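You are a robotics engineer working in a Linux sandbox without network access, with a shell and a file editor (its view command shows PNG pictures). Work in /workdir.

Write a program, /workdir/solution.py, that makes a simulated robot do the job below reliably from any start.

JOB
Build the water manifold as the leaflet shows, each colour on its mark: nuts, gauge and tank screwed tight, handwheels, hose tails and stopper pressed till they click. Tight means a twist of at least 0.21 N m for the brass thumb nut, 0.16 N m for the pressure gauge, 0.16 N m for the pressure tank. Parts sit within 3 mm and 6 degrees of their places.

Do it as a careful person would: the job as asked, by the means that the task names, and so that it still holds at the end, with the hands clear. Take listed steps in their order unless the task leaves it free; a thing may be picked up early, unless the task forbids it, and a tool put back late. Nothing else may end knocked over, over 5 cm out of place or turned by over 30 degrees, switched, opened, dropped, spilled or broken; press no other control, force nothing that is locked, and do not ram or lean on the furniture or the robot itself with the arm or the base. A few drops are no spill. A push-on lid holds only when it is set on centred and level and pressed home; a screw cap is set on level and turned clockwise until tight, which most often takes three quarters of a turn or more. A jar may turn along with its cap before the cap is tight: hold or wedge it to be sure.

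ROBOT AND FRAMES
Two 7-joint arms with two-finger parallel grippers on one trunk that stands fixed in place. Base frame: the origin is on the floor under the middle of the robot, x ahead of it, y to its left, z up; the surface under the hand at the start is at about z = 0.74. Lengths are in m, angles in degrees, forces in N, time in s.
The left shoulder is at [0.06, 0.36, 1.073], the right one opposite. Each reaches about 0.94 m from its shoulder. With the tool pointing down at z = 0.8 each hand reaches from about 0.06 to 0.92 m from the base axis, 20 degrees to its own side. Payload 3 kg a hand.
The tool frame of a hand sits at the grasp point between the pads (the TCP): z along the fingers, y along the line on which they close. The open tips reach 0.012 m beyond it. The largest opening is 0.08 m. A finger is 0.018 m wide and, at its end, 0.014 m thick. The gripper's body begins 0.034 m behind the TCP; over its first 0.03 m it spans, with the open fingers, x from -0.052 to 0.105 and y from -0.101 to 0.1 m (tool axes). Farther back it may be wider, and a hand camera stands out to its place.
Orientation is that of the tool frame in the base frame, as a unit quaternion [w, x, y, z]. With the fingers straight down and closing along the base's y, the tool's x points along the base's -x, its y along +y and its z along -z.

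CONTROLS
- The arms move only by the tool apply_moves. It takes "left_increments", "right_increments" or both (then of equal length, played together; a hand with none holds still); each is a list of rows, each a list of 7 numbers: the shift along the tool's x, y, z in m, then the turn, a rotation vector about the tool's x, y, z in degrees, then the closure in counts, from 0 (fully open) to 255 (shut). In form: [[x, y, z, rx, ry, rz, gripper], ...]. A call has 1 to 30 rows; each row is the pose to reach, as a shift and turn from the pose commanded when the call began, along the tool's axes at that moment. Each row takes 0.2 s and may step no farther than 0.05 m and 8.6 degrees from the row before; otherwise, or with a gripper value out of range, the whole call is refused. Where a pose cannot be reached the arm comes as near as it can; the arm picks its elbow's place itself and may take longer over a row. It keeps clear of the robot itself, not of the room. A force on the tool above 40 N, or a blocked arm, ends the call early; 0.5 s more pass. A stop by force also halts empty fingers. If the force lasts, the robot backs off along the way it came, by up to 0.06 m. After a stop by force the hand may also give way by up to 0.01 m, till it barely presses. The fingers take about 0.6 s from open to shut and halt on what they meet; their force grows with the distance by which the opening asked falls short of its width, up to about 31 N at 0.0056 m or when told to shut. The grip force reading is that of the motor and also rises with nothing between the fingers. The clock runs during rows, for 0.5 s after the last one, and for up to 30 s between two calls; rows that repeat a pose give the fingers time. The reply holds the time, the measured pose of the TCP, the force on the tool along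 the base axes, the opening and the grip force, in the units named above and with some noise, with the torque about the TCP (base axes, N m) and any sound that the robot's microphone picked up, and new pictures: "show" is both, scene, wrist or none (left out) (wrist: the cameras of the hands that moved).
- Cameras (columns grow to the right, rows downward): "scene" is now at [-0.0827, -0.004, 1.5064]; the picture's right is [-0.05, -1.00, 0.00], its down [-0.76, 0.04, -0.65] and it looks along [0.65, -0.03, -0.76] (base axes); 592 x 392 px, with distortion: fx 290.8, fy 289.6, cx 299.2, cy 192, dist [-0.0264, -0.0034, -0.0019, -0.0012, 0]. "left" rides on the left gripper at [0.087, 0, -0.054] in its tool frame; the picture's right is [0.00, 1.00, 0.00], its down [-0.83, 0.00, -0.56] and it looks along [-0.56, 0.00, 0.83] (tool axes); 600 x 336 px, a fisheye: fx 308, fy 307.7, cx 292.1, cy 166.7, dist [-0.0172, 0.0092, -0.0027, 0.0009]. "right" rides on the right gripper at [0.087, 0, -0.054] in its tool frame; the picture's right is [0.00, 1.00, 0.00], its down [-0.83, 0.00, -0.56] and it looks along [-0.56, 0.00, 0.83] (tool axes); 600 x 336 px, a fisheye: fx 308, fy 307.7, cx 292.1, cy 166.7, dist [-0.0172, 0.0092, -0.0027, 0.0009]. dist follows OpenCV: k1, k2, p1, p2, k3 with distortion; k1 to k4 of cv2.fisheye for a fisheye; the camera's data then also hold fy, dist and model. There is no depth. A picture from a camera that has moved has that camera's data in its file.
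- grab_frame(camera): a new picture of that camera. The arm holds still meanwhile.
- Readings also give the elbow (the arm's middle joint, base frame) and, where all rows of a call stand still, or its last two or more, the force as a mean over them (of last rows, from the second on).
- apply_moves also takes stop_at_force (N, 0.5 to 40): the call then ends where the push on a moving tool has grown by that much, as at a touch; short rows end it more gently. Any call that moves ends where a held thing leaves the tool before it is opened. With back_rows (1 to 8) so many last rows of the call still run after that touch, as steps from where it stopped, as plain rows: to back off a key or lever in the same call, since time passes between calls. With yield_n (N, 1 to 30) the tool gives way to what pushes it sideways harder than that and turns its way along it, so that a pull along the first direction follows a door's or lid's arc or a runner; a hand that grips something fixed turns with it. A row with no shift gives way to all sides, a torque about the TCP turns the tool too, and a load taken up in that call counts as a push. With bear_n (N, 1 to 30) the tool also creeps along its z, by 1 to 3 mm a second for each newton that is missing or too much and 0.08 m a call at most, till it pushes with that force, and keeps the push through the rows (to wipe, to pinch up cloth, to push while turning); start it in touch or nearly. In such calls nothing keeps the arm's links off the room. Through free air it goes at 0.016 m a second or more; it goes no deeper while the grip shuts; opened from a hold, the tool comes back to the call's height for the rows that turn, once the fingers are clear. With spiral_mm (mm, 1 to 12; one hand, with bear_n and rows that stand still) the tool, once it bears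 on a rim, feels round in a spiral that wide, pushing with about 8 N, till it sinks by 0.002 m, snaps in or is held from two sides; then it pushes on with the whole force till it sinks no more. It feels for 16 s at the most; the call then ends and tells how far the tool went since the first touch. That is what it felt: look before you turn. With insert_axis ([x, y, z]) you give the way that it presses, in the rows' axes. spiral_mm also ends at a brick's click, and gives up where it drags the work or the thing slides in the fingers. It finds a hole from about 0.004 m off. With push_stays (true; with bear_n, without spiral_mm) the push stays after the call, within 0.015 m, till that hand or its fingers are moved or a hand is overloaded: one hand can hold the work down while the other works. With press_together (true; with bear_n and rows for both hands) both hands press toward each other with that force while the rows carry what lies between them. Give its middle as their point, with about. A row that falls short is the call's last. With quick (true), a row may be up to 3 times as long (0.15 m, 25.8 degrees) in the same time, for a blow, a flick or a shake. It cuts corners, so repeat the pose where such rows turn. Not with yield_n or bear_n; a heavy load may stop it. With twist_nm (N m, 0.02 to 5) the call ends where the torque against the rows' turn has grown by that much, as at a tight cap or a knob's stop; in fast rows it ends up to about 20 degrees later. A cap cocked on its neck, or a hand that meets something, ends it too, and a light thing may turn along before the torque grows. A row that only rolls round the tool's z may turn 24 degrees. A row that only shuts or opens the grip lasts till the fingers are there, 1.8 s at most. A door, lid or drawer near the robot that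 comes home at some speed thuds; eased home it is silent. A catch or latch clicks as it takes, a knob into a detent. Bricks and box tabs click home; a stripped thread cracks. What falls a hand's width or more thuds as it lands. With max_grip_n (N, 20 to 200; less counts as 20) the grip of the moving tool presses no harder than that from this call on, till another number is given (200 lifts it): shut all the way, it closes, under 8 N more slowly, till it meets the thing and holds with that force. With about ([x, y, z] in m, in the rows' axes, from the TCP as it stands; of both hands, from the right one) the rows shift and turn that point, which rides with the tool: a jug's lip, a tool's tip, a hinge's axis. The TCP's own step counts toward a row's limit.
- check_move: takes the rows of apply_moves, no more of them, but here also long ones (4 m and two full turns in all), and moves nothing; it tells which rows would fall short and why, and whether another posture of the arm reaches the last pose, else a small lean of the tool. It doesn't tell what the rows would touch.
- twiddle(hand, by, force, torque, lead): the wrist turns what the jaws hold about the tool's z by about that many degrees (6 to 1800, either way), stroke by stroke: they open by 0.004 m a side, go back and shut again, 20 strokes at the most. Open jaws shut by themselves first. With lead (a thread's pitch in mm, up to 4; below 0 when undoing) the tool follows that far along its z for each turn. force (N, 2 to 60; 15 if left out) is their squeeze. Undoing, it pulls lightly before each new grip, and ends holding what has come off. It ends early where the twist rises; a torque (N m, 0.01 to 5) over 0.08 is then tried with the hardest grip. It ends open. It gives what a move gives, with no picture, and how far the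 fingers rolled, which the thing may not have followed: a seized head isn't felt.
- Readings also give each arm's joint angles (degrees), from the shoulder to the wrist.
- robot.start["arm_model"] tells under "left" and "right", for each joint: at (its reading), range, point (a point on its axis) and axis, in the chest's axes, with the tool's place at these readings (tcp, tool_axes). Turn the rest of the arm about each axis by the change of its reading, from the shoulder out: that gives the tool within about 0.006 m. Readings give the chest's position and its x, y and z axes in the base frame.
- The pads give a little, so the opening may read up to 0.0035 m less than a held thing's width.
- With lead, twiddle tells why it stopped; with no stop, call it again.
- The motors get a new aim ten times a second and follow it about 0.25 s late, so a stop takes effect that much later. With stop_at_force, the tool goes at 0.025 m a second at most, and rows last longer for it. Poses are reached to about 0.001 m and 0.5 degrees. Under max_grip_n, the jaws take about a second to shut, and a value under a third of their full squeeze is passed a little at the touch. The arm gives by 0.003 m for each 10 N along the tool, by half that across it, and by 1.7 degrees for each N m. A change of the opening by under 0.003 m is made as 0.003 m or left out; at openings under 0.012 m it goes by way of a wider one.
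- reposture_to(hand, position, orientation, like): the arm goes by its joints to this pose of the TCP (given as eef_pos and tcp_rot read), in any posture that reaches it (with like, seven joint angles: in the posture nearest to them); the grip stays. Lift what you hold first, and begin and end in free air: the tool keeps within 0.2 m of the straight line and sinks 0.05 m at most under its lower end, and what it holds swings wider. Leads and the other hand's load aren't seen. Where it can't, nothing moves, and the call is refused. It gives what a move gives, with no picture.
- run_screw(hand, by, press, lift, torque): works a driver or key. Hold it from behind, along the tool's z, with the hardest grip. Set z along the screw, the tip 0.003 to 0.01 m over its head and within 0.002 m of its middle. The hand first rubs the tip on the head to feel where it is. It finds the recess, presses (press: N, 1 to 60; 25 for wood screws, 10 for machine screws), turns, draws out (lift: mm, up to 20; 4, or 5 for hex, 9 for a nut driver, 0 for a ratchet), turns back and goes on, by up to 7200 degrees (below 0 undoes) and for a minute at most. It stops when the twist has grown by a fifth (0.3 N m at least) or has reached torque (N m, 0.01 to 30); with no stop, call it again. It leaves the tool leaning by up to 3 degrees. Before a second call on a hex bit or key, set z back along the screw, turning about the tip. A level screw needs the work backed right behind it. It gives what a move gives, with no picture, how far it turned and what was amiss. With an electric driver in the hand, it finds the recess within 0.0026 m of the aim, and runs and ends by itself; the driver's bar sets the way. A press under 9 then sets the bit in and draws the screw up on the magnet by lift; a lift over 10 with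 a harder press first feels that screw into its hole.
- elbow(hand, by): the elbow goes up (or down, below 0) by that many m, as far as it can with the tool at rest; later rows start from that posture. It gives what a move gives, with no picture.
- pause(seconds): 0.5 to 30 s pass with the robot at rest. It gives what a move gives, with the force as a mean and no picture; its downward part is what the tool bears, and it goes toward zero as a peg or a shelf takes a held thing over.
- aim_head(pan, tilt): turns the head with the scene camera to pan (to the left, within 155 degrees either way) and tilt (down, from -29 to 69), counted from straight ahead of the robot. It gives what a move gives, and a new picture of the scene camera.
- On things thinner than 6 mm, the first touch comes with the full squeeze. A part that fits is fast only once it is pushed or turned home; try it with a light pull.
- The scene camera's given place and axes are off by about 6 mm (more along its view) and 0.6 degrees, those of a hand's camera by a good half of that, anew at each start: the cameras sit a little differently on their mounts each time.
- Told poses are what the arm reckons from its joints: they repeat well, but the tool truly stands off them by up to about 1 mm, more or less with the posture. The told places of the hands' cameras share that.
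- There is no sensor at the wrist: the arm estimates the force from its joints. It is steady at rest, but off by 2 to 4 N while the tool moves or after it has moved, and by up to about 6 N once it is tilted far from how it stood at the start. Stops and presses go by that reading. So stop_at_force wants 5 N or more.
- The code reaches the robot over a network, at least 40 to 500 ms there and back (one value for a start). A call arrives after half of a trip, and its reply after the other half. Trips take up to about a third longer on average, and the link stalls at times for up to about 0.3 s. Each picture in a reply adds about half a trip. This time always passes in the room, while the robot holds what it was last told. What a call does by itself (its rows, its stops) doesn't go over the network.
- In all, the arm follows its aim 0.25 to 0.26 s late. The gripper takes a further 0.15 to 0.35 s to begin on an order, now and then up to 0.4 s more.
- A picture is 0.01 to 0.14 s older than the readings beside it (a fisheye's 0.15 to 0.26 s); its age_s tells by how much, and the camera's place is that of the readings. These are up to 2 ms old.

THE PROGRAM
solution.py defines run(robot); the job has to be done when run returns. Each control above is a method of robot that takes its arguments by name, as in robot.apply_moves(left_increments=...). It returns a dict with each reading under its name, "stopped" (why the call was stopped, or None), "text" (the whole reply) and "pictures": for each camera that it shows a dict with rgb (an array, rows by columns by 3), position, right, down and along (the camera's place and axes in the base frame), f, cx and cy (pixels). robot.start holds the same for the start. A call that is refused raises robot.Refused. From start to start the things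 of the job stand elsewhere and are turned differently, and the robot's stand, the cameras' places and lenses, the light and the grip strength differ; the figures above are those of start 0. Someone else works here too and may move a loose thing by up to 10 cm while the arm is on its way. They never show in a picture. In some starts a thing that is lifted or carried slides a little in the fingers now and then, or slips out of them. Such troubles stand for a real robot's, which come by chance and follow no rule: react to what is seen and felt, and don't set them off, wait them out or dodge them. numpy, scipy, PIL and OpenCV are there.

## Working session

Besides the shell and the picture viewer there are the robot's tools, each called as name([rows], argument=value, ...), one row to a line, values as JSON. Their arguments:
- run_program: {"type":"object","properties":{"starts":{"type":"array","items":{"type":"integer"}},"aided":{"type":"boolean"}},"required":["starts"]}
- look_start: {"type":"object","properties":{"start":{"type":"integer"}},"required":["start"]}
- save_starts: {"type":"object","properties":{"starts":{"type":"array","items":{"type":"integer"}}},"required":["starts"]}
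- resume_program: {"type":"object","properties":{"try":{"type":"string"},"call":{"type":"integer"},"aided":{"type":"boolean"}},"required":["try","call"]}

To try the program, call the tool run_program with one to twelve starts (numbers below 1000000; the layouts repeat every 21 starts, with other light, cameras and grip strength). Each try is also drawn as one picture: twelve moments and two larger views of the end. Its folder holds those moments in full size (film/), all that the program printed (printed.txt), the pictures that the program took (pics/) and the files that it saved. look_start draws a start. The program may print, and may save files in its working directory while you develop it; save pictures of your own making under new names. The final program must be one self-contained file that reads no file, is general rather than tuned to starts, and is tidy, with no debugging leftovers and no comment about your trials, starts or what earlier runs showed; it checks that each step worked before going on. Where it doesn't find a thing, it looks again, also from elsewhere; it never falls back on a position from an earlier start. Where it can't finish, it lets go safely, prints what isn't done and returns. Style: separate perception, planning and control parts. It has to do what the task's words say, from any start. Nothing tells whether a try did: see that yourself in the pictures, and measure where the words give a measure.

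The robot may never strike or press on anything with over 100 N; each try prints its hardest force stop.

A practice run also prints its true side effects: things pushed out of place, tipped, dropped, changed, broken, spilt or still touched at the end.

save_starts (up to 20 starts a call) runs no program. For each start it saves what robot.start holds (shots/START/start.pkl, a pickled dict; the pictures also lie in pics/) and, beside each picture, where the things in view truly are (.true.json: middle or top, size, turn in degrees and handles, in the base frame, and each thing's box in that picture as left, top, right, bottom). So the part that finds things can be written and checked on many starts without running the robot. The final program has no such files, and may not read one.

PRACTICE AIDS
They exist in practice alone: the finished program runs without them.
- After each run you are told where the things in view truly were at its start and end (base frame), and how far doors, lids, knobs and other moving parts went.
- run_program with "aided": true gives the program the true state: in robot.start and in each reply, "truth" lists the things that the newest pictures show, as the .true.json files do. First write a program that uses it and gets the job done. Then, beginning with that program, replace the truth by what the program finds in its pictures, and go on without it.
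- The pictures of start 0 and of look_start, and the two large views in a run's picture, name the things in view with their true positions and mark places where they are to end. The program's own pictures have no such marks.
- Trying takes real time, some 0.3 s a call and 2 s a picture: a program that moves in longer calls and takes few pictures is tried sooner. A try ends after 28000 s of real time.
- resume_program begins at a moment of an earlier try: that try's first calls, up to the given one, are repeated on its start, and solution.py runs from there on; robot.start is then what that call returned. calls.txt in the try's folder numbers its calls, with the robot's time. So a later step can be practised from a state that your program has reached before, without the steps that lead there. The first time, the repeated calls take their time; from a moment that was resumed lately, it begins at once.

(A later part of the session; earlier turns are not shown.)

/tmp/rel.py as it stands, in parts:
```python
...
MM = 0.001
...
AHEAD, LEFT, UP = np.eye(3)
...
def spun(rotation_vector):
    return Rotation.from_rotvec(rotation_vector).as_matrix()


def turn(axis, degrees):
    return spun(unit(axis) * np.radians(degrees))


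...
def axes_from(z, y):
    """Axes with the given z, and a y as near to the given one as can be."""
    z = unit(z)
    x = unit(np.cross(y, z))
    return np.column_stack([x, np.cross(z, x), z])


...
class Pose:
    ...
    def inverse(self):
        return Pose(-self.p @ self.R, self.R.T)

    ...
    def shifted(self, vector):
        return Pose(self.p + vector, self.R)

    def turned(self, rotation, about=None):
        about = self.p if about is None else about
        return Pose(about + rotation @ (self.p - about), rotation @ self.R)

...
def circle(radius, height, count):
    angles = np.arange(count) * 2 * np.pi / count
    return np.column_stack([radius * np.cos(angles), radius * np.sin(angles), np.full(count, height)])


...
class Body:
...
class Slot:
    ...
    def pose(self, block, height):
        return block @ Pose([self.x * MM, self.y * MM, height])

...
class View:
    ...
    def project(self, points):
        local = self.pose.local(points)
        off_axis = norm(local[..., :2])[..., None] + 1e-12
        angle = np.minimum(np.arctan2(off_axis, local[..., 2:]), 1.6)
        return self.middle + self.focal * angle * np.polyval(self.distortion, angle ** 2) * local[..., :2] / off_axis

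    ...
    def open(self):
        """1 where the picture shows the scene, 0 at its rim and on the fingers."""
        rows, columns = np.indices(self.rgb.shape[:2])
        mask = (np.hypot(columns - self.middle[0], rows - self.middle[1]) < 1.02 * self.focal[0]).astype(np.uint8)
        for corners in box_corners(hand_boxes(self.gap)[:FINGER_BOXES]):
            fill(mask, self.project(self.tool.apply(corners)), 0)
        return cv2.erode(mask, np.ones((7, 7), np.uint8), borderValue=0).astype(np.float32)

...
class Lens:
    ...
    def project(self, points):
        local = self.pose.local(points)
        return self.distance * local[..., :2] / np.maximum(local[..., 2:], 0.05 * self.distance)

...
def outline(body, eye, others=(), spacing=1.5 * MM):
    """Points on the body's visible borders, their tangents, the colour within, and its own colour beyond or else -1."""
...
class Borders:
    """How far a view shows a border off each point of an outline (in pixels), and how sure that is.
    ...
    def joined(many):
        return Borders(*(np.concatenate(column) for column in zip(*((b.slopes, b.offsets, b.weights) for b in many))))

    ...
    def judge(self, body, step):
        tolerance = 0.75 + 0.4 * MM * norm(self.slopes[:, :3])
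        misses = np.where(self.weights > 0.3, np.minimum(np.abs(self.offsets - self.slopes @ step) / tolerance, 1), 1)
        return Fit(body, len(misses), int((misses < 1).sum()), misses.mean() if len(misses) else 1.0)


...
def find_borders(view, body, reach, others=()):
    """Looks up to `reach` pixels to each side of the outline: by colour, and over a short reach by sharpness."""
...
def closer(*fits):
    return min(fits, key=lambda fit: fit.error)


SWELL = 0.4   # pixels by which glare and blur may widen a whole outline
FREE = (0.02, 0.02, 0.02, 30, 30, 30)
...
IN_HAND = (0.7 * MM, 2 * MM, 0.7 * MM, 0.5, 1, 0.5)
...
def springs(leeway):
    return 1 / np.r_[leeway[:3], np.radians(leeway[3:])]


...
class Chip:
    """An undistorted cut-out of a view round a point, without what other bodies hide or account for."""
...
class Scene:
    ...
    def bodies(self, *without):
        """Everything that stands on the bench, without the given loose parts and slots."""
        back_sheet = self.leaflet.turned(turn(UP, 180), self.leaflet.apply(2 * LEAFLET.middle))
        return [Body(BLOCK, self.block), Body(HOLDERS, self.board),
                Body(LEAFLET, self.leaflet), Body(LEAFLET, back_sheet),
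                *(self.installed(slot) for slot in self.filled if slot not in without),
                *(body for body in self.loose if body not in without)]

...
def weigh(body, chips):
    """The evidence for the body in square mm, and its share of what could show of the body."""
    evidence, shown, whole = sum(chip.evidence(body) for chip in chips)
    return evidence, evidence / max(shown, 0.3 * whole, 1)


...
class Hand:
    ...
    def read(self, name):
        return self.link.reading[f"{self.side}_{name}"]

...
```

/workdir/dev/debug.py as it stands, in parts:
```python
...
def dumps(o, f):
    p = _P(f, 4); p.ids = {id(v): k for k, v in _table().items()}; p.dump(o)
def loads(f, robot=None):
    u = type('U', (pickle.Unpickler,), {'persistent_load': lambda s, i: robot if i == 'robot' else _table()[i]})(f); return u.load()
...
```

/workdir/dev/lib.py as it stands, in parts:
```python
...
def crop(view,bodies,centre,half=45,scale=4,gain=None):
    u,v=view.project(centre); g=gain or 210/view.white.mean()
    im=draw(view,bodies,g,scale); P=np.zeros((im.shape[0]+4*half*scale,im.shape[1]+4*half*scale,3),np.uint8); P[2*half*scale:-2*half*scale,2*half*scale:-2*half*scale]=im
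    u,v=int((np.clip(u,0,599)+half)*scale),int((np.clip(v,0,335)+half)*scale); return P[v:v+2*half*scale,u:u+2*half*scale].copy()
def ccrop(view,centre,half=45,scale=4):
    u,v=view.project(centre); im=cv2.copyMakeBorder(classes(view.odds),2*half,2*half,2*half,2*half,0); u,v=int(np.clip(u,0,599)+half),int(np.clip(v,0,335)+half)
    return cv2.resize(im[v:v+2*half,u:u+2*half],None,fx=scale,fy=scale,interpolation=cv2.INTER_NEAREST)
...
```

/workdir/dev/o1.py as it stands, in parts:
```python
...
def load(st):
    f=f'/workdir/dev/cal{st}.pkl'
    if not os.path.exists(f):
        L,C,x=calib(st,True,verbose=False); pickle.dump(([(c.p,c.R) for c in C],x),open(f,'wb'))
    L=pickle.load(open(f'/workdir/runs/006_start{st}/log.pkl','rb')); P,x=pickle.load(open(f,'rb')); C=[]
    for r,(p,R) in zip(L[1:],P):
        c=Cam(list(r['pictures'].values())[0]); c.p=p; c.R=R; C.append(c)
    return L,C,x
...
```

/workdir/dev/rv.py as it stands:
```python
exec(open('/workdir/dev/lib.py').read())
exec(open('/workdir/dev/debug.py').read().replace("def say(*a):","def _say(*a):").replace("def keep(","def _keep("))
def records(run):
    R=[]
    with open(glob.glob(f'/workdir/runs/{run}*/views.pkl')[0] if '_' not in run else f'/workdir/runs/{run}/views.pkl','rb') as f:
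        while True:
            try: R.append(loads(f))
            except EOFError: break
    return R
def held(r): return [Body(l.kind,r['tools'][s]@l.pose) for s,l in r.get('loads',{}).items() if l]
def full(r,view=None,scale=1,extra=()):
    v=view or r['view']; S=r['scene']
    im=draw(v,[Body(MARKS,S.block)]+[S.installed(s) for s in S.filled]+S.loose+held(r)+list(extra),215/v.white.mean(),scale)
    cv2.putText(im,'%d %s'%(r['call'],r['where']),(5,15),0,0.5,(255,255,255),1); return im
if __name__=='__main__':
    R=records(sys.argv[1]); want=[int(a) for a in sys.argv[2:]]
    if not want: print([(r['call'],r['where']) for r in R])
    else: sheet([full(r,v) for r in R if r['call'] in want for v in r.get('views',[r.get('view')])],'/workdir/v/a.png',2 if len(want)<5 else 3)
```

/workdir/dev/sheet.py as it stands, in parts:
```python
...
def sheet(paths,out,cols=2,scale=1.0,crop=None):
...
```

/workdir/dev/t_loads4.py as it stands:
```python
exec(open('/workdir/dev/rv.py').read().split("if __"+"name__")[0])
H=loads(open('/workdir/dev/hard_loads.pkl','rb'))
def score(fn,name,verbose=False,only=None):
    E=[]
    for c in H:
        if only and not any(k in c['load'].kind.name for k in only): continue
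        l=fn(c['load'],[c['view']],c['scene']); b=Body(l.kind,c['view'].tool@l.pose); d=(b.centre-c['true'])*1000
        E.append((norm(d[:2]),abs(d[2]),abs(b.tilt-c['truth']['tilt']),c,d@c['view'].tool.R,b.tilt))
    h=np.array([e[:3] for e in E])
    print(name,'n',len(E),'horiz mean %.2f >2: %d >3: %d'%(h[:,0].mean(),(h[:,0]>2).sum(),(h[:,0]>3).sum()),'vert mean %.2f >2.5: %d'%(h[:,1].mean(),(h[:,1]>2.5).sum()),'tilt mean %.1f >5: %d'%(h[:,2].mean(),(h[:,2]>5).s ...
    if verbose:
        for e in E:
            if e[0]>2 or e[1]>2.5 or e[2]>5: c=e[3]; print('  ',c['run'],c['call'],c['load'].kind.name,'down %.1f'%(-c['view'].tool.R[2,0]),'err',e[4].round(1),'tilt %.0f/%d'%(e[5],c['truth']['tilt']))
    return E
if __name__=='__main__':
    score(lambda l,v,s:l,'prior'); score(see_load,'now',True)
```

```bash
cd /workdir; sed -n 1,330p dev/src/50_planning.py
```

```text
# ======================================================================================
# Planning: grips, hand-overs, resting places and routes (costs are in seconds)
# ======================================================================================

LEAST_ROOM, AMPLE_ROOM, TRAVEL_ROOM = 2 * MM, 7 * MM, 15 * MM
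FENCE = 0.59               # how far the hands may go to either side of the board's middle
ARM_FENCE = 0.48           # and how far the elbows and wrists may
MIDDLE_LANE = 0.33         # within this distance a hand can turn as it likes
FOREARM_RADIUS, FOREARM_ROOM = 56 * MM, 25 * MM
RAISING_SWIVEL = -30       # brings the elbow inward and the forearm's thick end up
FOLDED = 0.303             # with the wrist any nearer to the shoulder's axis, the elbow is at its end
HOVER = 70 * MM
ROW_SHIFT, ROW_TURN, ROW_ROLL = 45 * MM, 8.0, 23.0
FIRST_STROKE = 170         # degrees by which a tippy part is screwed in before the hand lets go
HAND_OVER_COST, SET_DOWN_COST = 20, 60

# By how many mm a grip is raised, by how many more the fingertips may be stopped by what lies beneath, and the cost.
GRIP_DEPTHS = ((0, 0, 0), (2, 0, 0.4), (4, 0, 1.6), (6, 0, 3.6), (7.5, 0, 5.6), (9, 0, 8), (9, 2.5, 70))
GRIP_SLACKS = ((16, 0), (9, 3), (5, 8))   # by how many mm the fingers open wider than the part, and the cost

# Where a hand looks, ahead of the block and outward from it, at what height, and with what spin, distance and lean.
SURVEY_STATIONS = (
    (-0.01, 0, BLOCK_TOP, 0, 0.28, 0), (0, 0.02, BLOCK_TOP, -80, 0.26, 0), (0, 0.06, BLOCK_TOP, 80, 0.28, 10),
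    (0, 0.04, BLOCK_TOP, 0, 0.22, 25), (-0.13, 0.05, BOARD_TOP, 0, 0.28, 25), (-0.10, 0.32, BOARD_TOP, 0, 0.28, 25),
    (0.04, 0.32, BOARD_TOP, 0, 0.28, 10), (0.17, 0.32, BOARD_TOP, 0, 0.3, 0), (0.18, 0.08, BOARD_TOP, 0, 0.3, 0))


@dataclass
class Load:
    """A held part: its pose in the tool frame, and its width between the fingers."""
    kind: Kind
    pose: Pose
    width: float

    @property
    def box(self):
        return box_round(self.pose.apply(self.kind.skin))


@dataclass
class Aim:
    """A pose for a hand and the opening of its fingers there."""
    hand: "Hand"
    tool: Pose
    opening: float
    cost: float = 0.0
    load: Load = None          # what the hand will hold once it shuts there
    body: Body = None          # the loose part that this is
    swivel: float = 0.0        # of the upper arm
    forearm: np.ndarray = None

    def dearer(self, cost, **changes):
        return replace(self, cost=self.cost + cost, **changes)


def cheapest(aims):
    return min(filter(None, aims), key=lambda aim: aim.cost, default=None)


def first_found(results):
    return next(filter(None, results), None)


def swept_hand(opening):
    """The room that the hand needs to come and go along its own axis."""
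    boxes = hand_boxes(opening)
    boxes[:, 2, 0] = boxes[:, 2, 0].min() - HOVER
    return boxes


def gripping_hand(width, opening):
    """The boxes of an open hand, and those of its fingers when they are shut on this width."""
    return np.vstack([hand_boxes(width)[:FINGER_BOXES], hand_boxes(opening)])


@cache
def hand_skin(width, opening):
    return np.vstack([cuboid(GREY, *box / MM, spacing=5 if i < 2 * FINGER_BOXES else 12).skin
                      for i, box in enumerate(gripping_hand(width, opening))])


def box_distance(points, boxes):
    """The least distance between the points and the boxes; zero if a point lies inside."""
    squares = np.zeros((len(boxes), len(points)))
    for values, (low, high) in zip(points.T, boxes.transpose(1, 2, 0)[..., None]):
        squares += (values - np.minimum(np.maximum(values, low), high)) ** 2
    return np.sqrt(squares.min(initial=1))


class Obstacles:
    """Everything on the bench, as points."""

    def __init__(self, scene, *without):
        self.scene = scene
        self.points = np.vstack([body.skin for body in scene.bodies(*without) + [Body(BOARD_RIM, scene.board)]])

    @property
    def standing(self):
        return self.points[self.points[:, 2] > BOARD_TOP + MM]

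    def room(self, tool, boxes, fence=FENCE):
        """How far boxes in the tool frame stay off everything. The floor is known best, so its gap counts more."""
        corners = tool.apply(box_corners(boxes).reshape(-1, 3))
        fenced = corners[(corners[:, 2] < 1.05) | (np.abs(corners[:, 1]) > 0.55)]
        bounds = min((corners[:, 2] - self.scene.floor(corners)).min(),
                     fence - np.abs(self.scene.board.local(fenced)[:, 0]).max(initial=0))
        if bounds < 0:
            return bounds
        near = ((self.points > corners.min(0) - TRAVEL_ROOM) & (self.points < corners.max(0) + TRAVEL_ROOM)).all(1)
        return min(3 * bounds, box_distance(tool.local(self.points[near]), boxes), TRAVEL_ROOM)

    def forearm_room(self, centres):
        """How far a forearm through these points stays off everything."""
        lowest = centres[:, 2].min()
        near = self.points[self.points[:, 2] > lowest - FOREARM_RADIUS - FOREARM_ROOM]
        return min(cdist(centres, near).min(initial=lowest - BOARD_TOP) - FOREARM_RADIUS, FOREARM_ROOM)


def lies_on(upper, lower):
    if norm(upper.centre - lower.centre) > upper.kind.radius + lower.kind.radius:
        return False
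    above, below = np.nonzero(cdist(upper.skin[:, :2], lower.skin[:, :2]) < 2 * MM)
    return len(above) > 20 and (upper.skin[above, 2] - lower.skin[below, 2]).mean() > 4 * MM


def plate_grips(pose):
    for roll, shift in itertools.product((0, -7, 7, -12, 12), (0, -52, 52)):
        yield pose.apply([shift * MM, 0, 6 * MM]), turn(pose.x, roll) @ -pose.z, turn(pose.x, roll) @ pose.y, 32


def side_grips(body):
    pose = body.pose
    beneath = swing(UP, pose.z) @ AHEAD if body.tilt % 180 < 1 else unit(pose.z[2] * pose.z - UP)
    for azimuth in range(0, 360, 15):
        closing = np.cross(pose.z, turn(pose.z, azimuth) @ beneath)
        for height, width, slants in body.kind.grips:
            for slant in {*slants, np.clip(round(body.tilt), min(slants), max(slants))}:
                yield pose.p + height * MM * pose.z, turn(closing, -slant) @ -pose.z, closing, width


def end_grips(body):
    if body.kind.flat_ends and 50 < body.tilt < 130:
        axis = body.pose.z
        closing = unit(axis * [1, 1, 0]) if abs(axis[2]) < 0.25 else axis
        for roll, aside in itertools.product(range(-45, 46, 15), (0, -4, 4)):
            pointing = turn(closing, roll) @ unit(closing[2] * closing - UP)
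            place = body.centre + aside * MM * np.cross(closing, pointing)
            yield place, pointing, closing, body.kind.length / MM + 15 * norm(closing - axis)


def grip_poses(body):
    """Poses of a hand that could take the body from above, with the width between its fingers."""
    grips = plate_grips(body.pose) if body.kind is PLATE else [*side_grips(body), *end_grips(body)]
    return [(Pose(place, axes_from(pointing, sign * closing)), width * MM)
            for place, pointing, closing, width in grips if -pointing[2] > np.cos(np.radians(50)) for sign in (1, -1)]


def ways_to_rest(load):
    """The load resting at the origin on a level top, in each way that keeps the hand clear of that top."""
    axis, corners = tool_axes() @ load.pose.z, box_corners(hand_boxes(load.width + 10 * MM)).reshape(-1, 3)
    rotations = [swing(axis, turn(UP, heading(axis)) @ turn(LEFT, tilt) @ UP)
                 for tilt in load.kind.rests if abs(angle_between(axis, UP) - tilt) < 48]
    bodies = [resting(load.kind, rotation @ tool_axes() @ load.pose.R, (0, 0), 0) for rotation in rotations]
    return [body for body in bodies if body.pose.apply(load.pose.local(corners))[:, 2].min() > 0]


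def pinches_cleanly(load):
    """Whether only the pads meet the part when the hand shuts on it."""
    points = load.pose.apply(load.kind.skin)
    return box_distance(points, swept_hand(load.width + 2 * MM)) > 0


def pushes(body):
    """Points on the axis of a loose part and level directions in which it could be pushed there."""
    directions = [turn(UP, heading(body.pose.z) + angle) @ AHEAD for angle in (0, 90, 180, 270)]
    ends = body.pose.apply(np.outer((0.13, 0.87), body.kind.length * UP)) if 50 < body.tilt < 130 else ()
    return [*((body.centre, direction) for direction in directions), *itertools.product(ends, directions[1::2])]


def pushed(body, point, shift):
    """Where the part ends up as a point on its axis is pushed along; its other end trails behind."""
    arm = 2 * (point - body.centre)
    swivel = heading(arm + shift) - heading(arm) if norm(arm) > MM else 0
    return Body(body.kind, body.pose.turned(turn(UP, swivel), point).shifted(shift))


def fingertip_poses(body, point, direction):
    """Poses of a shut hand whose tips stand just behind the part, ready for a push."""
    local = flat_pose(point, heading(direction)).local(body.skin)
    tips = point + (local[np.abs(local[:, 1]) < 15 * MM, 0].min() - 20 * MM) * direction
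    tips[2] = max(min(point[2], body.centre[2]) - 5 * MM, body.skin[:, 2].min() + 4 * MM)
    leaning = [turn(turn(UP, azimuth) @ direction, 15) @ -UP for azimuth in range(0, 360, 45)]
    return [Pose(tips, tool_axes(heading(direction) + spin, pointing)).backed(FINGER_REACH)
            for spin in range(0, 360, 90) for pointing in [-UP, *leaning]]


def slant_of(tool):
    return angle_between(tool.z, -UP)


def opening_for(width, slack):
    return min(width + slack, WIDEST_OPENING)


def leg(start, goal, spin_change):
    """Rows from one pose to another, with the spare spin as a quick roll half-way."""
    spin, tilt = spin_of(start.R), 1.3 * angle_between(start.z, goal.z)
    count = 2 * int(np.ceil(max(norm(goal.p - start.p) / ROW_SHIFT, tilt / (0.8 * ROW_TURN), 1) / 2))
    limit = count * 0.8 * (ROW_TURN - tilt / count)
    roll = spin_change - np.clip(spin_change, -limit, limit)
    rolls = int(np.ceil(abs(roll) / ROW_ROLL))
    stations = [(t, 0) for t in range(1, count // 2 + 1)] + [(count // 2, i / rolls) for i in range(1, rolls + 1)] \
        + [(t, 1) for t in range(count // 2 + 1, count + 1)]
    return [Pose(start.p + (goal.p - start.p) * t / count,
                 tool_axes(spin + (spin_change - roll) * t / count + roll * rolled,
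                           start.z + (goal.z - start.z) * t / count))
            for t, rolled in stations]


def line(start, goal, step=ROW_SHIFT):
    """Rows straight from one pose to a near one."""
    rotation = Rotation.from_matrix(goal.R @ start.R.T).as_rotvec()
    count = int(np.ceil(max(norm(goal.p - start.p) / step, np.degrees(norm(rotation)) / ROW_TURN, 1)))
    return [start.turned(spun(t * rotation)).shifted(t * (goal.p - start.p)) for t in np.arange(1, count + 1) / count]


def outer_boxes(hand):
    return np.vstack([hand_boxes(hand.gap), *([hand.load.box] if hand.load else [])])


def route(hand, goal, obstacles=None):
    """Rows that take a hand to the goal, if need be by way of the middle of the bench; None if there is no way."""
    if hand.tool.is_near(goal, 20 * MM, 20):
        return line(hand.tool, goal)
    spin_change = hand.chain.spin_change(hand.joints, hand.tool, goal)
    if not obstacles:
        return leg(hand.tool, goal, spin_change)
    return first_found(lowest_route(hand, goal, spin_change, obstacles, lane) for lane in (np.inf, MIDDLE_LANE))


def lowest_route(hand, goal, spin_change, obstacles, lane):
    """Rows that cross over to the goal within this distance of the board's middle, as low as is safe."""
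    start, boxes, board = hand.tool, outer_boxes(hand), obstacles.scene.board
    best, best_room = None, LEAST_ROOM
    for level in min(start.p[2], goal.p[2]) + np.arange(0, 0.25, 0.02):
        first, last = (pose.shifted(UP * max(level - pose.p[2], 0)) for pose in (start, goal))
        entry, way_out = in_lane(first, board, lane), in_lane(last, board, lane)
        rise, inward, outward, descent = (line(a, b) if norm(a.p - b.p) else []
                                          for a, b in ((start, first), (first, entry), (way_out, last), (last, goal)))
        across = leg(entry, way_out, spin_change)
        detours = halved([first] + inward) + halved([way_out] + outward)
        room = min(*(obstacles.room(pose, boxes) for pose in halved([entry] + across)),
                   *(obstacles.room(pose, boxes, np.inf) for pose in detours))
        if room > best_room:
            best, best_room = rise + inward + across + outward + descent, room
        if room >= TRAVEL_ROOM:
            break
    return best


def in_lane(pose, board, lane):
    across = board.local(pose.p)[0]
    return pose.shifted((np.clip(across, -lane, lane) - across) * board.x)


def halved(poses):
    """The poses, and those half-way between them."""
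    return poses + [Pose((a.p + b.p) / 2, axes_from(a.z + b.z, a.y + b.y)) for a, b in zip(poses, poses[1:])]


def sticks_out(hand, joints, scene):
    """For rows of joint angles, whether the elbow or the wrist is too far out to the side."""
    lateral = hand.outward * (hand.chain.forward(joints)[3][..., 1] - scene.board.p[1])
    return lateral[:, 3:6].max(1) > np.maximum(ARM_FENCE, lateral[:, 0] + 0.05)


def forearms(hand, joints):
    """For rows of joint angles, points along the forearm's thick end, which stands out beside the wrist."""
    _, _, axes, points = hand.chain.forward(joints)
    return points[:, 5, None] - hand.outward * np.linspace(0, 80 * MM, 3)[:, None] * axes[:, 5, None]


def forearm_room(hand, poses, obstacles):
    return obstacles.forearm_room(np.vstack(forearms(hand, hand.chain.track(hand.joints, poses))))


def keeps_posture(hand, poses, obstacles):
    """Whether the arm follows the poses within its range and clear of everything, and does not end up twisted."""
    path = hand.chain.track(hand.joints, poses)
    if obstacles and (sticks_out(hand, path, obstacles.scene).any()
                      or obstacles.forearm_room(np.vstack(forearms(hand, path))) < FOREARM_ROOM / 2):
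        return False
    spare = np.minimum(path - hand.chain.range[:, 0], hand.chain.range[:, 1] - path).min()
    return spare > np.radians(2) and abs(path[-1, 2]) < np.radians(45)


def aloft(hand, pose):
    """The pose, raised so far that the arm may go by its joints there."""
    return pose.shifted(UP * max(0.96 + (hand.load.kind.radius if hand.load else 0) - pose.p[2], 0))


def swings_clear(hand, joints, obstacles):
    """Whether the hand meets nothing while all joints turn evenly to these angles."""
    places, axes, _, _ = hand.chain.forward(np.linspace(hand.joints, joints, 16))
    return all(obstacles.room(Pose(p, R), outer_boxes(hand)) >= LEAST_ROOM for p, R in zip(places, axes))


def viewpoint(hand, target, spin, distance, lean):
    """The pose from which the hand's camera looks at the target; leaning makes it look more steeply."""
    axes = tool_axes(spin, turn(UP, spin) @ turn(LEFT, lean) @ -UP)
    return Pose(target - axes @ hand.camera.apply([0, 0, distance]), axes)


def over_slot(tool, kind):
    """The pose from which a hand looks at its load and the slot, before it goes down to this pose."""
    return tool.shifted((kind.touch - kind.entered + 22 * MM) * UP)


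def beside(slot, block):
    """The shift from a slot at an end of the block to the bare top next to it."""
    return 15 * MM * np.sign(slot.x) * block.x


def marks_in_sight(hand, tool, block):
    """How many of the marks that the plate leaves bare the hand's camera would see."""
    marks = block.apply([[x * MM, TAIL_ROW * MM, 0] for x in (-END_X, *PORT_XS, END_X)])
    right, down, along = (tool @ hand.camera).local(marks).T
    return ((np.abs(right) < 1.2 * along) & (-0.55 * along < down) & (down < 0.25 * along)).sum()
```

```bash
cd /workdir; sed -n 331,605p dev/src/50_planning.py; sed -n 345,368p dev/src/60_control.py
```

```text
def parking_pose(hand):
    return Pose([0.54, 0.4 * hand.outward, 1.22], tool_axes(-20 * hand.outward))


def overview_pose(hand, attempt):
    return Pose([0.4 + 0.05 * (attempt % 2), (0.15 - 0.1 * (attempt % 3)) * hand.outward, 1.06], tool_axes())


def survey_poses(hand, block, attempt):
    """Poses that show the block from several sides, and then the hand's half of the bench."""
    side, aside = hand.outward, (0, 0.04, -0.04)[attempt % 3]
    return [viewpoint(hand, np.array([block.p[0] + x, block.p[1] + side * (y + aside), z]), side * spin, distance, lean)
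            for x, y, z, spin, distance, lean in SURVEY_STATIONS]


class Planner:
    """Chooses the next pose from the state of the scene and the hands."""

    def __init__(self, scene, hands):
        self.scene, self.hands = scene, hands
        self.refused, self.onward_costs = [], {}

    def start_afresh(self):
        self.refused, self.onward_costs = [], {}

    def refuse(self, aim):
        """Keeps later plans away from a pose that did not work."""
        self.refused.append(aim)
        self.onward_costs = {}

    def other(self, hand):
        return self.hands[1 - self.hands.index(hand)]

    def slot_for(self, kind):
        return next(slot for slot in SLOTS if slot.kind is kind and slot not in self.scene.filled)

    def within_reach(self, aims):
        """The aims that their hands can take, each with the cost of getting there."""
        found = []
        for hand in self.hands:
            own = [aim for aim in aims if aim.hand is hand
                   and not any(bad.hand is hand and bad.tool.is_near(aim.tool, 25 * MM, 10) for bad in self.refused)]
            if own:
                now, joints_now, swivels = hand.tool, hand.joints, [aim.swivel for aim in own]
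                joints_there, solved_there = hand.chain.solve([aim.tool for aim in own], swivels)
                solved_there &= ~sticks_out(hand, joints_there, self.scene)
                joints_short, solved_short = hand.chain.solve([aim.tool.backed(HOVER) for aim in own], swivels)
                solved_both, arms = solved_there & solved_short, forearms(hand, joints_there)
                for aim, joints, solved, forearm in zip(own, joints_short, solved_both, arms):
                    wrist = aim.tool.backed(0.2).p
                    crossing = max(-hand.outward * wrist[1], -hand.outward * aim.tool.p[1] - 0.08)
                    folding = FOLDED - norm((wrist - hand.chain.shoulder)[:2])
                    if solved and wrist[0] > 0.2 and folding < 0.023 and crossing < 0.28:
                        travel = 3 * norm(aim.tool.p - now.p) + 0.6 * abs(joints[6] - joints_now[6])
                        strain = 30 * max(crossing, 0) + np.interp(folding, (-0.017, 0, 0.003), (0, 4, 50))
                        found.append(aim.dearer(travel + slant_of(aim.tool) / 5 + strain, forearm=forearm))
        return sorted(found, key=lambda aim: aim.cost)

    @staticmethod
    def with_room(aim, obstacles, short=0.0):
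        """The aim with a cost for its lack of room, or None if it has too little; the hand may stop a little short."""
        room = obstacles.room(aim.tool.shifted(short * UP), swept_hand(aim.opening))
        if room < LEAST_ROOM or (arm_room := obstacles.forearm_room(aim.forearm)) < AMPLE_ROOM:
            return None
        return aim.dearer((1.5 * max(AMPLE_ROOM - room, 0) + FOREARM_ROOM - arm_room) / MM)

    def best(self, aims, complete):
        """The cheapest of the aims once `complete` has added what else each costs, or has ruled it out."""
        best = None
        for aim in self.within_reach(aims):
            if best and aim.cost >= best.cost:
                break
            best = cheapest([best, complete(aim)])
        return best

    def fetch(self, kind):
        """The grip on a part of this kind, or else on a part that is in the way of one; None if there is neither."""
        wanted = [body for body in self.scene.loose if body.kind is kind]
        if aim := cheapest(self.grip(body) for body in wanted):
            return aim
        for body in wanted:
            distances = {other: cdist(body.skin[::9], other.skin[::9]).min()
                         for other in self.scene.loose if other is not body}
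            near = sorted((other for other in distances if distances[other] < 0.12), key=distances.get)
            for away in [[other] for other in near] + [near]:
                if self.grip(body, away) and (aim := cheapest(self.grip(other, wanted=False) for other in away)):
                    return aim
        return None

    def grip(self, body, away=(), wanted=True):
        """The best grip on a loose part, as if the parts `away` were gone; a wanted one should lead on to its slot."""
        if any(lies_on(other, body) for other in self.scene.loose if other is not body and other not in away):
            return None
        obstacles, slot = Obstacles(self.scene, body, *away), self.slot_for(body.kind)
        carrying = 10 * norm(slot.pose(self.scene.block, 0).p - body.centre)

        def complete(aim):
            choices = []
            for (back, short, cost), (slack, extra) in itertools.product(GRIP_DEPTHS, GRIP_SLACKS):
                if not choices or choices[-1].cost > aim.cost + cost + extra:
                    tool, width = aim.tool.shifted(back * MM * unit(UP - aim.tool.y[2] * aim.tool.y)), aim.opening
                    load = Load(body.kind, tool.inverse() @ body.pose, width)
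                    choice = aim.dearer(cost + extra, tool=tool, load=load, opening=opening_for(width, slack * MM))
                    choice = self.with_room(choice, obstacles, short * MM)
                    shut = tool.shifted(short * MM * UP), hand_boxes(width)[:FINGER_BOXES]
                    if choice and pinches_cleanly(load) and obstacles.room(*shut) > MM:
                        choices.append(cheapest(choices + [choice]))
            if not choices:
                return None
            return choices[-1].dearer(self.onward_cost(aim.hand, choices[-1].load) if wanted else 0)

        def off_balance(tool):
            return 800 * max(norm((tool.p - body.centre)[:2]) - 0.03, 0)

        aims = [Aim(hand, tool, width, carrying + off_balance(tool), body=body)
                for tool, width in grip_poses(body) for hand in self.hands]
        return self.best(aims + self.swivelled(aims, obstacles), complete)

    def swivelled(self, aims, obstacles):
        """Those of the aims that leave the forearm little room, with the elbow in a place that may leave it more."""
        cramped = {aim.tool for aim in self.within_reach(aims) if obstacles.forearm_room(aim.forearm) < FOREARM_ROOM}
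        return [aim.dearer(4, swivel=RAISING_SWIVEL) for aim in aims if aim.tool in cramped]

    def nudge(self, body):
        """The aims between which shut fingertips push a cramped part to where it can be gripped, or None."""
        everything, others = Obstacles(self.scene), Obstacles(self.scene, body)
        standing = others.standing[norm(others.standing - body.centre) < 0.3]
        choices = []
        for distance, (point, direction) in itertools.product((0.05, 0.08, 0.12, 0.18), pushes(body)):
            shifts = np.linspace(0, distance, 6)[:, None] * direction
            way = [pushed(body, point, shift) for shift in shifts]
            gaps = [cdist(step.skin[::4], standing).min(initial=1) for step in way]
            if min(gaps) < min(gaps[0] - MM, 5 * MM) or not self.scene.in_zone(way[-1].centre):
                continue

            def end_of(aim):
                return replace(aim, tool=aim.tool.shifted(shifts[-1] + 8 * MM * direction), body=way[-1])

            def complete(aim):
                clear = all(self.with_room(replace(aim, tool=aim.tool.shifted(shift)), others) for shift in shifts)
                return self.with_room(aim, everything) if clear and self.within_reach([end_of(aim)]) else None

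            tools = fingertip_poses(body, point, direction)
            aim = self.best([Aim(hand, tool, 0, body=body) for tool in tools for hand in self.hands], complete)
            if aim and (grip := self.grip(way[-1], [body], wanted=False)):
                choices.append((grip.cost + aim.cost / 2 + 100 * distance, aim, end_of(aim)))
        return min(choices, key=lambda choice: choice[0])[1:] if choices else None

    def onward_cost(self, hand, load):
        """What it takes to get a part from this grip into its slot."""
        key = (hand, load.kind, *np.round(np.r_[load.pose.p / (4 * MM), 8 * load.pose.z]).astype(int))
        if key not in self.onward_costs:
            if seating := self.seating(hand, load):
                self.onward_costs[key] = slant_of(seating.tool) / 3
            elif meeting := self.hand_over(hand, load):
                self.onward_costs[key] = HAND_OVER_COST + meeting[1].cost
            else:
                self.onward_costs[key] = SET_DOWN_COST if ways_to_rest(load) else 3 * SET_DOWN_COST
        return self.onward_costs[key]

    def seating(self, hand, load):
        """The pose in which the hand has put its load into the slot, or None."""
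        kind = load.kind
        if angle_between(load.pose.z, -UP) > (8 if kind.is_tippy else 32):
            return None
        slot, obstacles = self.slot_for(kind), Obstacles(self.scene)
        seat = slot.pose(self.scene.block, kind.entered)
        aims = [Aim(hand, seat.turned(turn(UP, yaw)) @ load.pose.inverse(), opening_for(load.width, slack * MM), cost)
                for yaw in range(0, 360, 180 if kind is PLATE else 15) for slack, cost in ((14, 0), (7, 2))]

        def complete(aim):
            if kind.is_tippy:
                joints, solved = hand.chain.solve([aim.tool, aim.tool.shifted(1.5 * beside(slot, self.scene.block))])
                if not solved.all() or hand.chain.roll_range(joints[0])[1] < FIRST_STROKE:
                    return None
            sight = marks_in_sight(hand, over_slot(aim.tool, kind), self.scene.block)
            return self.with_room(aim.dearer(4 / 2 ** sight), obstacles, 2 * MM)

        return self.best(aims, complete)

    def taking_poses(self, load):
        """Poses in the holder's tool frame in which the other hand can take the load by its head, with their cost."""
        height, width, _ = load.kind.grips[0]
        axis = load.pose.z
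        across = np.cross(axis, UP) if 20 < angle_between(axis, UP) < 160 else LEFT
        holder = np.vstack([hand_boxes(load.width)[:FINGER_BOXES], swept_hand(opening_for(load.width, 10 * MM))])
        opening = opening_for(width * MM, 14 * MM)
        for azimuth in (0, 180, 90, 270):
            for back in np.arange(0, min(load.kind.length + 4 * MM - height * MM, 7 * MM), 3 * MM):
                tool = Pose(load.pose.p + (height * MM + back) * axis, axes_from(-axis, turn(axis, azimuth) @ across))
                room = box_distance(tool.apply(hand_skin(width * MM, opening)), holder)
                if room >= 1.5 * LEAST_ROOM:
                    taken = Load(load.kind, tool.inverse() @ load.pose, width * MM)
                    yield tool, opening, taken, (back + 2 * max(AMPLE_ROOM - room, 0)) / MM
                if room >= AMPLE_ROOM:
                    break

    def hand_over(self, giver, load):
        """The aims of both hands at which the other takes the load so that it can seat it, or None."""
        if load.kind is PLATE or angle_between(load.pose.z, -UP) < 60:
            return None
        taker, obstacles, pairs = self.other(giver), Obstacles(self.scene), []
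        for relative, opening, taken, cost in self.taking_poses(load):
            if not self.seating(taker, taken):
                continue
            onward = UP - relative.z
            below = np.cross(onward, UP + relative.z if norm(UP + relative.z) > 0.3 else AHEAD)
            for x, z, twist in itertools.product((0, 0.08), (0.95, 1.0, 1.05), (0, -30, 30, 90, -90, 180)):
                toward = -giver.outward * LEFT
                axes = axes_from(toward, turn(toward, twist) @ np.cross(toward, -UP)) @ axes_from(onward, below).T
                tool = Pose([np.clip(self.scene.board.p[0] - 0.07, 0.42, 0.5) + x, 0, z], axes)
                extra = cost + 40 * (x + z - 0.95) + abs(twist) / 15
                pairs.append((Aim(giver, tool, opening_for(load.width, 10 * MM), extra),
                              Aim(taker, tool @ relative, opening, extra, taken)))
        in_reach = {aim.tool for aim in self.within_reach([aim for pair in pairs for aim in pair])}
        for give, take in sorted(pairs, key=lambda pair: pair[0].cost):
            needs = ((give.tool, np.vstack([swept_hand(give.opening), load.box])),
                     (take.tool, swept_hand(take.opening)))
            if {give.tool, take.tool} <= in_reach and all(obstacles.room(*need) >= TRAVEL_ROOM for need in needs):
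                return give, take
        return None

    def resting_place(self, hand, load):
        """The pose in which the hand has set its load down on a free spot from which it can go on, or None."""
        scene, kind, obstacles = self.scene, load.kind, Obstacles(self.scene)
        others = np.array([body.centre for body in scene.loose] + [scene.block.p])
        grid = scene.board.apply([[x * MM, y * MM, 0] for x in range(-390, 391, 30) for y in range(-130, 131, 26)])
        ways = [flat_pose((0, 0, 0), spin) @ body.pose for body in ways_to_rest(load) for spin in range(0, 360, 45)]
        aims, grip, opening = [], load.pose.inverse(), opening_for(load.width, 10 * MM)
        for spot in grid[cdist(grid[:, :2], obstacles.standing[::5, :2]).min(1) > 0.03]:
            crowding = 60 * (np.maximum(0.13 - norm(others - spot), 0).sum() + max(abs(spot[1]) - 0.18, 0))
            for way in ways:
                body = Body(kind, way.shifted(spot))
                aims.append(Aim(hand, body.pose @ grip, opening, crowding + 30 * (body.tilt > 170), body=body))
        trials, box = itertools.count(), box_round(kind.skin)

        def complete(aim):
            around = box_distance(aim.body.pose.local(obstacles.points), box)
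            if around < AMPLE_ROOM or not self.with_room(aim, obstacles, MM):
                return None
            aim = aim.dearer(max(TRAVEL_ROOM - around, 0) / MM)
            return aim if next(trials) > 150 or self.leads_on(aim.body, obstacles) else aim.dearer(SET_DOWN_COST)

        return self.best(aims, complete)

    def leads_on(self, body, obstacles):
        """Whether a nearly upright hand can take the part in a grip that leads on to its slot."""
        aims = [Aim(hand, tool, opening_for(width, 16 * MM), load=Load(body.kind, tool.inverse() @ body.pose, width))
                for tool, width in grip_poses(body) if slant_of(tool) < 12 for hand in self.hands]
        return any(self.with_room(aim, obstacles, 8 * MM) and self.onward_cost(aim.hand, aim.load) < SET_DOWN_COST
                   for aim in self.within_reach(aims))

    def over(self, slot, height, opening):
        """An upright hand over the slot, with its TCP at this height over the block, or None."""
        spot, obstacles = slot.pose(self.scene.block, height).p, Obstacles(self.scene, slot)
        aims = [Aim(hand, Pose(spot, tool_axes(spin)), opening, 20 * norm(hand.tool.p - spot))
                for hand in self.hands for spin in range(0, 360, 10)]
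        return self.best(aims, lambda aim: self.with_room(aim, obstacles))

    def lookouts(self, spot):
        """Aims of an empty hand that show a spot from its left and from its right."""
        obstacles, aims, spot = Obstacles(self.scene), [], np.r_[spot[:2], BOARD_TOP]

        def if_clear(aim):
            return aim if obstacles.room(aim.tool, hand_boxes(aim.opening)) >= TRAVEL_ROOM else None

        for target in (spot + 0.07 * LEFT, spot - 0.07 * LEFT):
            choices = [Aim(hand, viewpoint(hand, target, spin, distance, lean), hand.gap, abs(spin) / 20 - lean / 2)
                       for hand in self.hands if not hand.load and (not aims or hand is aims[0].hand)
                       for spin, distance, lean in itertools.product((0, -45, 45), (0.24, 0.29), (20, 10, 0))]
            if aim := self.best(choices, if_clear):
                aims.append(aim)
        return aims
        say("survey agreement", round(fit.agreement, 2), fit.body.pose.p, heading(fit.body.pose.x))  #DBG
        views = [view.calibrate(calibrations[view.side]) for view in views]
        block = fit.body.pose
        board = fit.agreement > 0.5 and find_board(views, block)
        leaflet = board and find_leaflet(views, board)
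        if not leaflet:
            return False
        filled = self.scene.filled if self.scene else []
        self.scene = Scene(block, board, leaflet, filled, self.turned, self.hands, self.unconfirmed)
        self.planner = Planner(self.scene, self.hands)
        find_parts(self.scene, views)
        keep_survey(self, views)  #DBG
        return True

    def look_round(self, spot):
        return [view for aim in self.planner.lookouts(spot) for view in self.views_from(aim.hand, [aim.tool])]

    def search(self, spot):
        """Looks round a spot from two sides and brings the scene up to date."""
        if views := self.look_round(spot):
            if not follow_block(self.scene, views) and norm((spot - self.scene.block.p)[:2]) < 0.2:
                return self.survey()
            forget_moved(self.scene, views)
            find_parts(self.scene, views)
```

```bash
cd /workdir; export OMP_NUM_THREADS=1; cat > /tmp/add.py <<'E'
exec(open('/workdir/dev/rv.py').read().split("if __"+"name__")[0])
H=[c for c in loads(open('/workdir/dev/hard_loads.pkl','rb')) if not c['run'].startswith('028') and c['run']!='018_start16']
off=np.array(next(c['truth']['centre']-c['true'] for c in H if c['run']=='027_start117'))
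for r in records('028_start117')[1::3]:
    t=[t for t in r['truth'] if 'wheel' in t['name'] and t['centre'][1]<-0.06][0]
    H.append(dict(run='028',call=r['call'],view=r['view'],load=r['loads']['left'],scene=r['scene'],truth=t,true=t['centre']-off))
dumps(H,open('/workdir/dev/hard_loads.pkl','wb')); print(len(H),off)
E
python3 /tmp/add.py; cat > dev/t_loads5.py <<'E'
exec(open('/workdir/dev/t_loads4.py').read().split("if __"+"name__")[0])
def fit_pose(body, views, reaches=(6, 4, 3, 2, 2), leeway=FREE, axes=np.eye(3), others=(), pivot=None):
    arm = np.zeros(3) if pivot is None else pivot - body.centre
    at_pivot = np.block([[np.eye(3), np.cross(np.eye(3), arm).T], [np.zeros((3, 3)), np.eye(3)]])
    stiffness = block_diag(springs(leeway)[:, None] * np.kron(np.eye(2), axes.T) @ at_pivot, 1 / SWELL)
    start, moved = body, np.zeros(6)
    for reach in reaches:
        borders = Borders.joined([find_borders(view, body, reach, others) for view in views])
        borders.slopes = np.column_stack([borders.slopes, np.ones(len(borders.slopes))])
        step = borders.step(0.4 * reach, stiffness, np.r_[moved, 0])
        moved += step[:6]
        body = Body(body.kind, start.pose.turned(spun(moved[3:]), start.centre).shifted(moved[:3]), tuple(views))
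    return borders.judge(body, step)
def make(SL=(0.7*MM,2*MM,4*MM,3,5,2),pivot=True,margin=0.17,trigger=0.6,angles=range(-45,46,15),sags=(-4,0,8,16),firmpivot=False,FH=IN_HAND,fine=0):
  def see(load, views, scene):
    tool, body, others = views[0].tool, Body(load.kind, views[0].tool @ load.pose), scene.bodies()
    P=tool.p if pivot else None; axes=axes_from(-UP, tool.y)
    firm = fit_pose(body, views, (8, 5, 3, 2, 2), FH, tool.R, others, P if firmpivot else None)
    slid = fit_pose(body, views, (18, 12, 8, 6, 4, 3, 2, 2), SL, axes, others, P)
    if max(firm.agreement, slid.agreement) < trigger:
        starts = [Body(body.kind, body.pose.turned(turn(tool.y, angle), tool.p).shifted(-sag * MM * UP)) for angle, sag in itertools.product(angles, sags)]
        chips=[Chip(view, body.centre, 1.3*body.kind.radius+0.016, []) for view in views]
        likeliest = max(starts, key=lambda start: weigh(start, chips)[0])
        slid = closer(slid, fit_pose(likeliest, views, (12, 8, 6, 4, 3, 2, 2), SL, axes, others, P))
    if slid.error < firm.error - margin and slid.agreement < 0.7:
        slid = closer(slid, fit_pose(slid.body, views, (12, 8, 6, 4, 3, 2, 2), SL, axes, others, P))
    fit = slid if slid.error < firm.error - margin and slid.support > 12 else firm
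    return replace(load, pose=tool.inverse() @ fit.body.pose) if fit.agreement > 0.35 else load
  return see
if __name__=='__main__':
    score(see_load,'now')
    score(make(),'gravity',True)
    score(make(SL=(0.4*MM,2*MM,4*MM,3,5,2)),'gravity .4')
    score(make(SL=(1.2*MM,2*MM,4*MM,3,5,2)),'gravity 1.2')
    score(make(margin=0.1),'margin .1')
    score(make(margin=0.05),'margin .05')
E
time python3 dev/t_loads5.py
```

```text
114 [ 0. -0.  0.]
now n 114 horiz mean 1.81 >2: 35 >3: 19 vert mean 1.03 >2.5: 10 tilt mean 2.2 >5: 8
gravity n 114 horiz mean 1.66 >2: 28 >3: 13 vert mean 1.15 >2.5: 12 tilt mean 2.2 >5: 11
   017_start17 400 blue handwheel down -0.0 err [ 2.   1.3 -0.3] tilt 18/22
   017_start6 201 thumb nut down 0.4 err [-0.5 -1.   2.9] tilt 2/9
   017_start6 424 red handwheel down 0.0 err [ 3.7  0.3 -2.7] tilt 0/2
   017_start8 255 blue hose tail down 0.0 err [ 2.4  0.3 -0.5] tilt 0/1
   017_start8 397 blanking stopper down 0.0 err [-1.1 -1.   3.9] tilt 0/1
   017_start8 485 red handwheel down 0.4 err [-0.4  2.6 -0.3] tilt 0/1
   017_start9 507 red handwheel down 0.4 err [ 2.5 -0.4 -1.9] tilt 1/4
   018_start12 342 blanking stopper down -0.0 err [-1.   0.2  2.8] tilt 0/3
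   018_start12 390 blue handwheel down 0.4 err [ 1.9  0.9 -2.1] tilt 1/3
   018_start12 434 red handwheel down 0.4 err [ 3.6  0.  -2.8] tilt 0/9
   018_start18 433 red handwheel down 0.4 err [ 0.3  1.1 -2.3] tilt 0/6
   018_start5 286 blue hose tail down -0.0 err [-1.   1.1  2.6] tilt 1/1
   018_start5 380 blue handwheel down 0.0 err [ 2.1  1.4 -1.1] tilt 0/1
   023_start25 155 thumb nut down -0.0 err [ 2.1  1.2 -0.9] tilt 2/1
   023_start25 414 blue handwheel down -0.4 err [ 2.6 -0.  -2.6] tilt 12/12
   023_start32 258 blue hose tail down 0.0 err [-1.3  1.   2.8] tilt 0/2
   023_start44 447 red handwheel down 0.4 err [ 0.7 -0.9 -2. ] tilt 1/6
   023_start73 222 thumb nut down 0.2 err [1.5 0.5 0.3] tilt 8/2
   024_start49 368 blanking stopper down 0.0 err [-3.3 -1.3  2.3] tilt 0/5
   024_start49 461 red handwheel down -0.0 err [ 0.4  0.3 -0.2] tilt 1/6
   024_start56 57 blue cartridge down -0.0 err [ 2.7 -0.5 -2.3] tilt 0/0
   024_start56 377 blanking stopper down -0.0 err [-1.1 -0.7  3.7] tilt 0/0
   024_start56 496 red handwheel down 0.0 err [-3.3  0.6  1.7] tilt 0/0
   024_start57 138 thumb nut down 0.0 err [-1.8  1.9  2.2] tilt 0/1
   024_start57 435 red handwheel down 0.4 err [ 1.7  0.8 -2.1] tilt 0/3
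   024_start61 191 thumb nut down -0.4 err [1.7 1.4 1.2] tilt 0/1
   024_start61 450 red handwheel down 0.4 err [-2.6  0.4  1.9] tilt 1/1
   024_start79 56 blue cartridge down -0.0 err [-1.2 -0.1  3. ] tilt 23/21
   024_start79 68 blue cartridge down 0.0 err [-2.3 -1.1  2.8] tilt 23/23
   024_start79 432 blue handwheel down -0.7 err [ 0.1 -0.4 -2.3] tilt 1/9
   024_start79 468 red handwheel down -0.0 err [ 2.2 -1.1 -1.6] tilt 1/2
   026_start100 437 blue handwheel down 0.4 err [-0.3  0.3 -1.6] tilt 1/6
   026_start91 412 blue handwheel down 0.4 err [-3.8  1.7  1.9] tilt 10/11
   026_start95 201 red cartridge down -0.0 err [-2.2 -0.2  1.1] tilt 1/0
   027_start111 156 thumb nut down -0.4 err [-8.2 -0.1  2.9] tilt 49/0
   027_start111 209 thumb nut down 0.4 err [ 0.2 -1.   1.9] tilt 2/7
   027_start113 408 blanking stopper down 0.0 err [ 1.7 -0.8  3. ] tilt 0/2
   027_start117 136 thumb nut down 0.0 err [ 3.4  0.1 -0.9] tilt 1/1
   027_start117 342 blanking stopper down 0.0 err [ 2.7 -1.5  0.4] tilt 0/3
   027_start117 387 blue handwheel down 0.4 err [-3.2  1.2  1.3] tilt 0/1
   027_start117 433 red handwheel down 0.4 err [-2.6  0.8  1.1] tilt 3/3
   028 442 red handwheel down 0.4 err [-9.   0.1  6.3] tilt 34/32
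   028 449 red handwheel down 0.4 err [-4.5 -0.1  8.5] tilt 1/32
gravity .4 n 114 horiz mean 1.65 >2: 28 >3: 13 vert mean 1.20 >2.5: 14 tilt mean 2.5 >5: 12
gravity 1.2 n 114 horiz mean 1.66 >2: 28 >3: 14 vert mean 1.12 >2.5: 9 tilt mean 2.2 >5: 10
margin .1 n 114 horiz mean 1.74 >2: 31 >3: 14 vert mean 1.15 >2.5: 12 tilt mean 2.1 >5: 8
margin .05 n 114 horiz mean 1.78 >2: 32 >3: 15 vert mean 1.28 >2.5: 15 tilt mean 2.4 >5: 8
real	2m21.381s
user	2m15.483s
sys	0m2.623s
```

```bash
cd /workdir; export OMP_NUM_THREADS=1; cat > /tmp/z.py <<'E'
exec(open('/workdir/dev/t_loads4.py').read().split("if __"+"name__")[0])
W=[('027_start111',156),('024_start79',229),('026_start99',193),('023_start73',222),('024_start49',368),('024_start56',377)]
a,b2=[],[]
for run,call in W:
    c=next(c for c in H if c['run']==run and c['call']==call); v,l=c['view'],c['load']; b=Body(l.kind,v.tool@l.pose); b=Body(l.kind,b.pose.shifted(c['true']-b.centre))
    im=crop(v,[],b.centre,75,2,260/v.white.mean()); 
    u0,v0=v.project(b.centre); u0,v0=int(u0)-75,int(v0)-75
    for u,w in (v.project(outline(b,v.pose.p,spacing=0.0015)[0])-[u0,v0]+0.5)*2-0.5: cv2.circle(im,(int(round(u)),int(round(w))),1,(0,255,0),-1)
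    a.append(im); b2.append(ccrop(v,b.centre,75,2))
sheet(a+b2,'/workdir/v/a.png',6)
E
python3 /tmp/z.py
```

```text
(no output)
```

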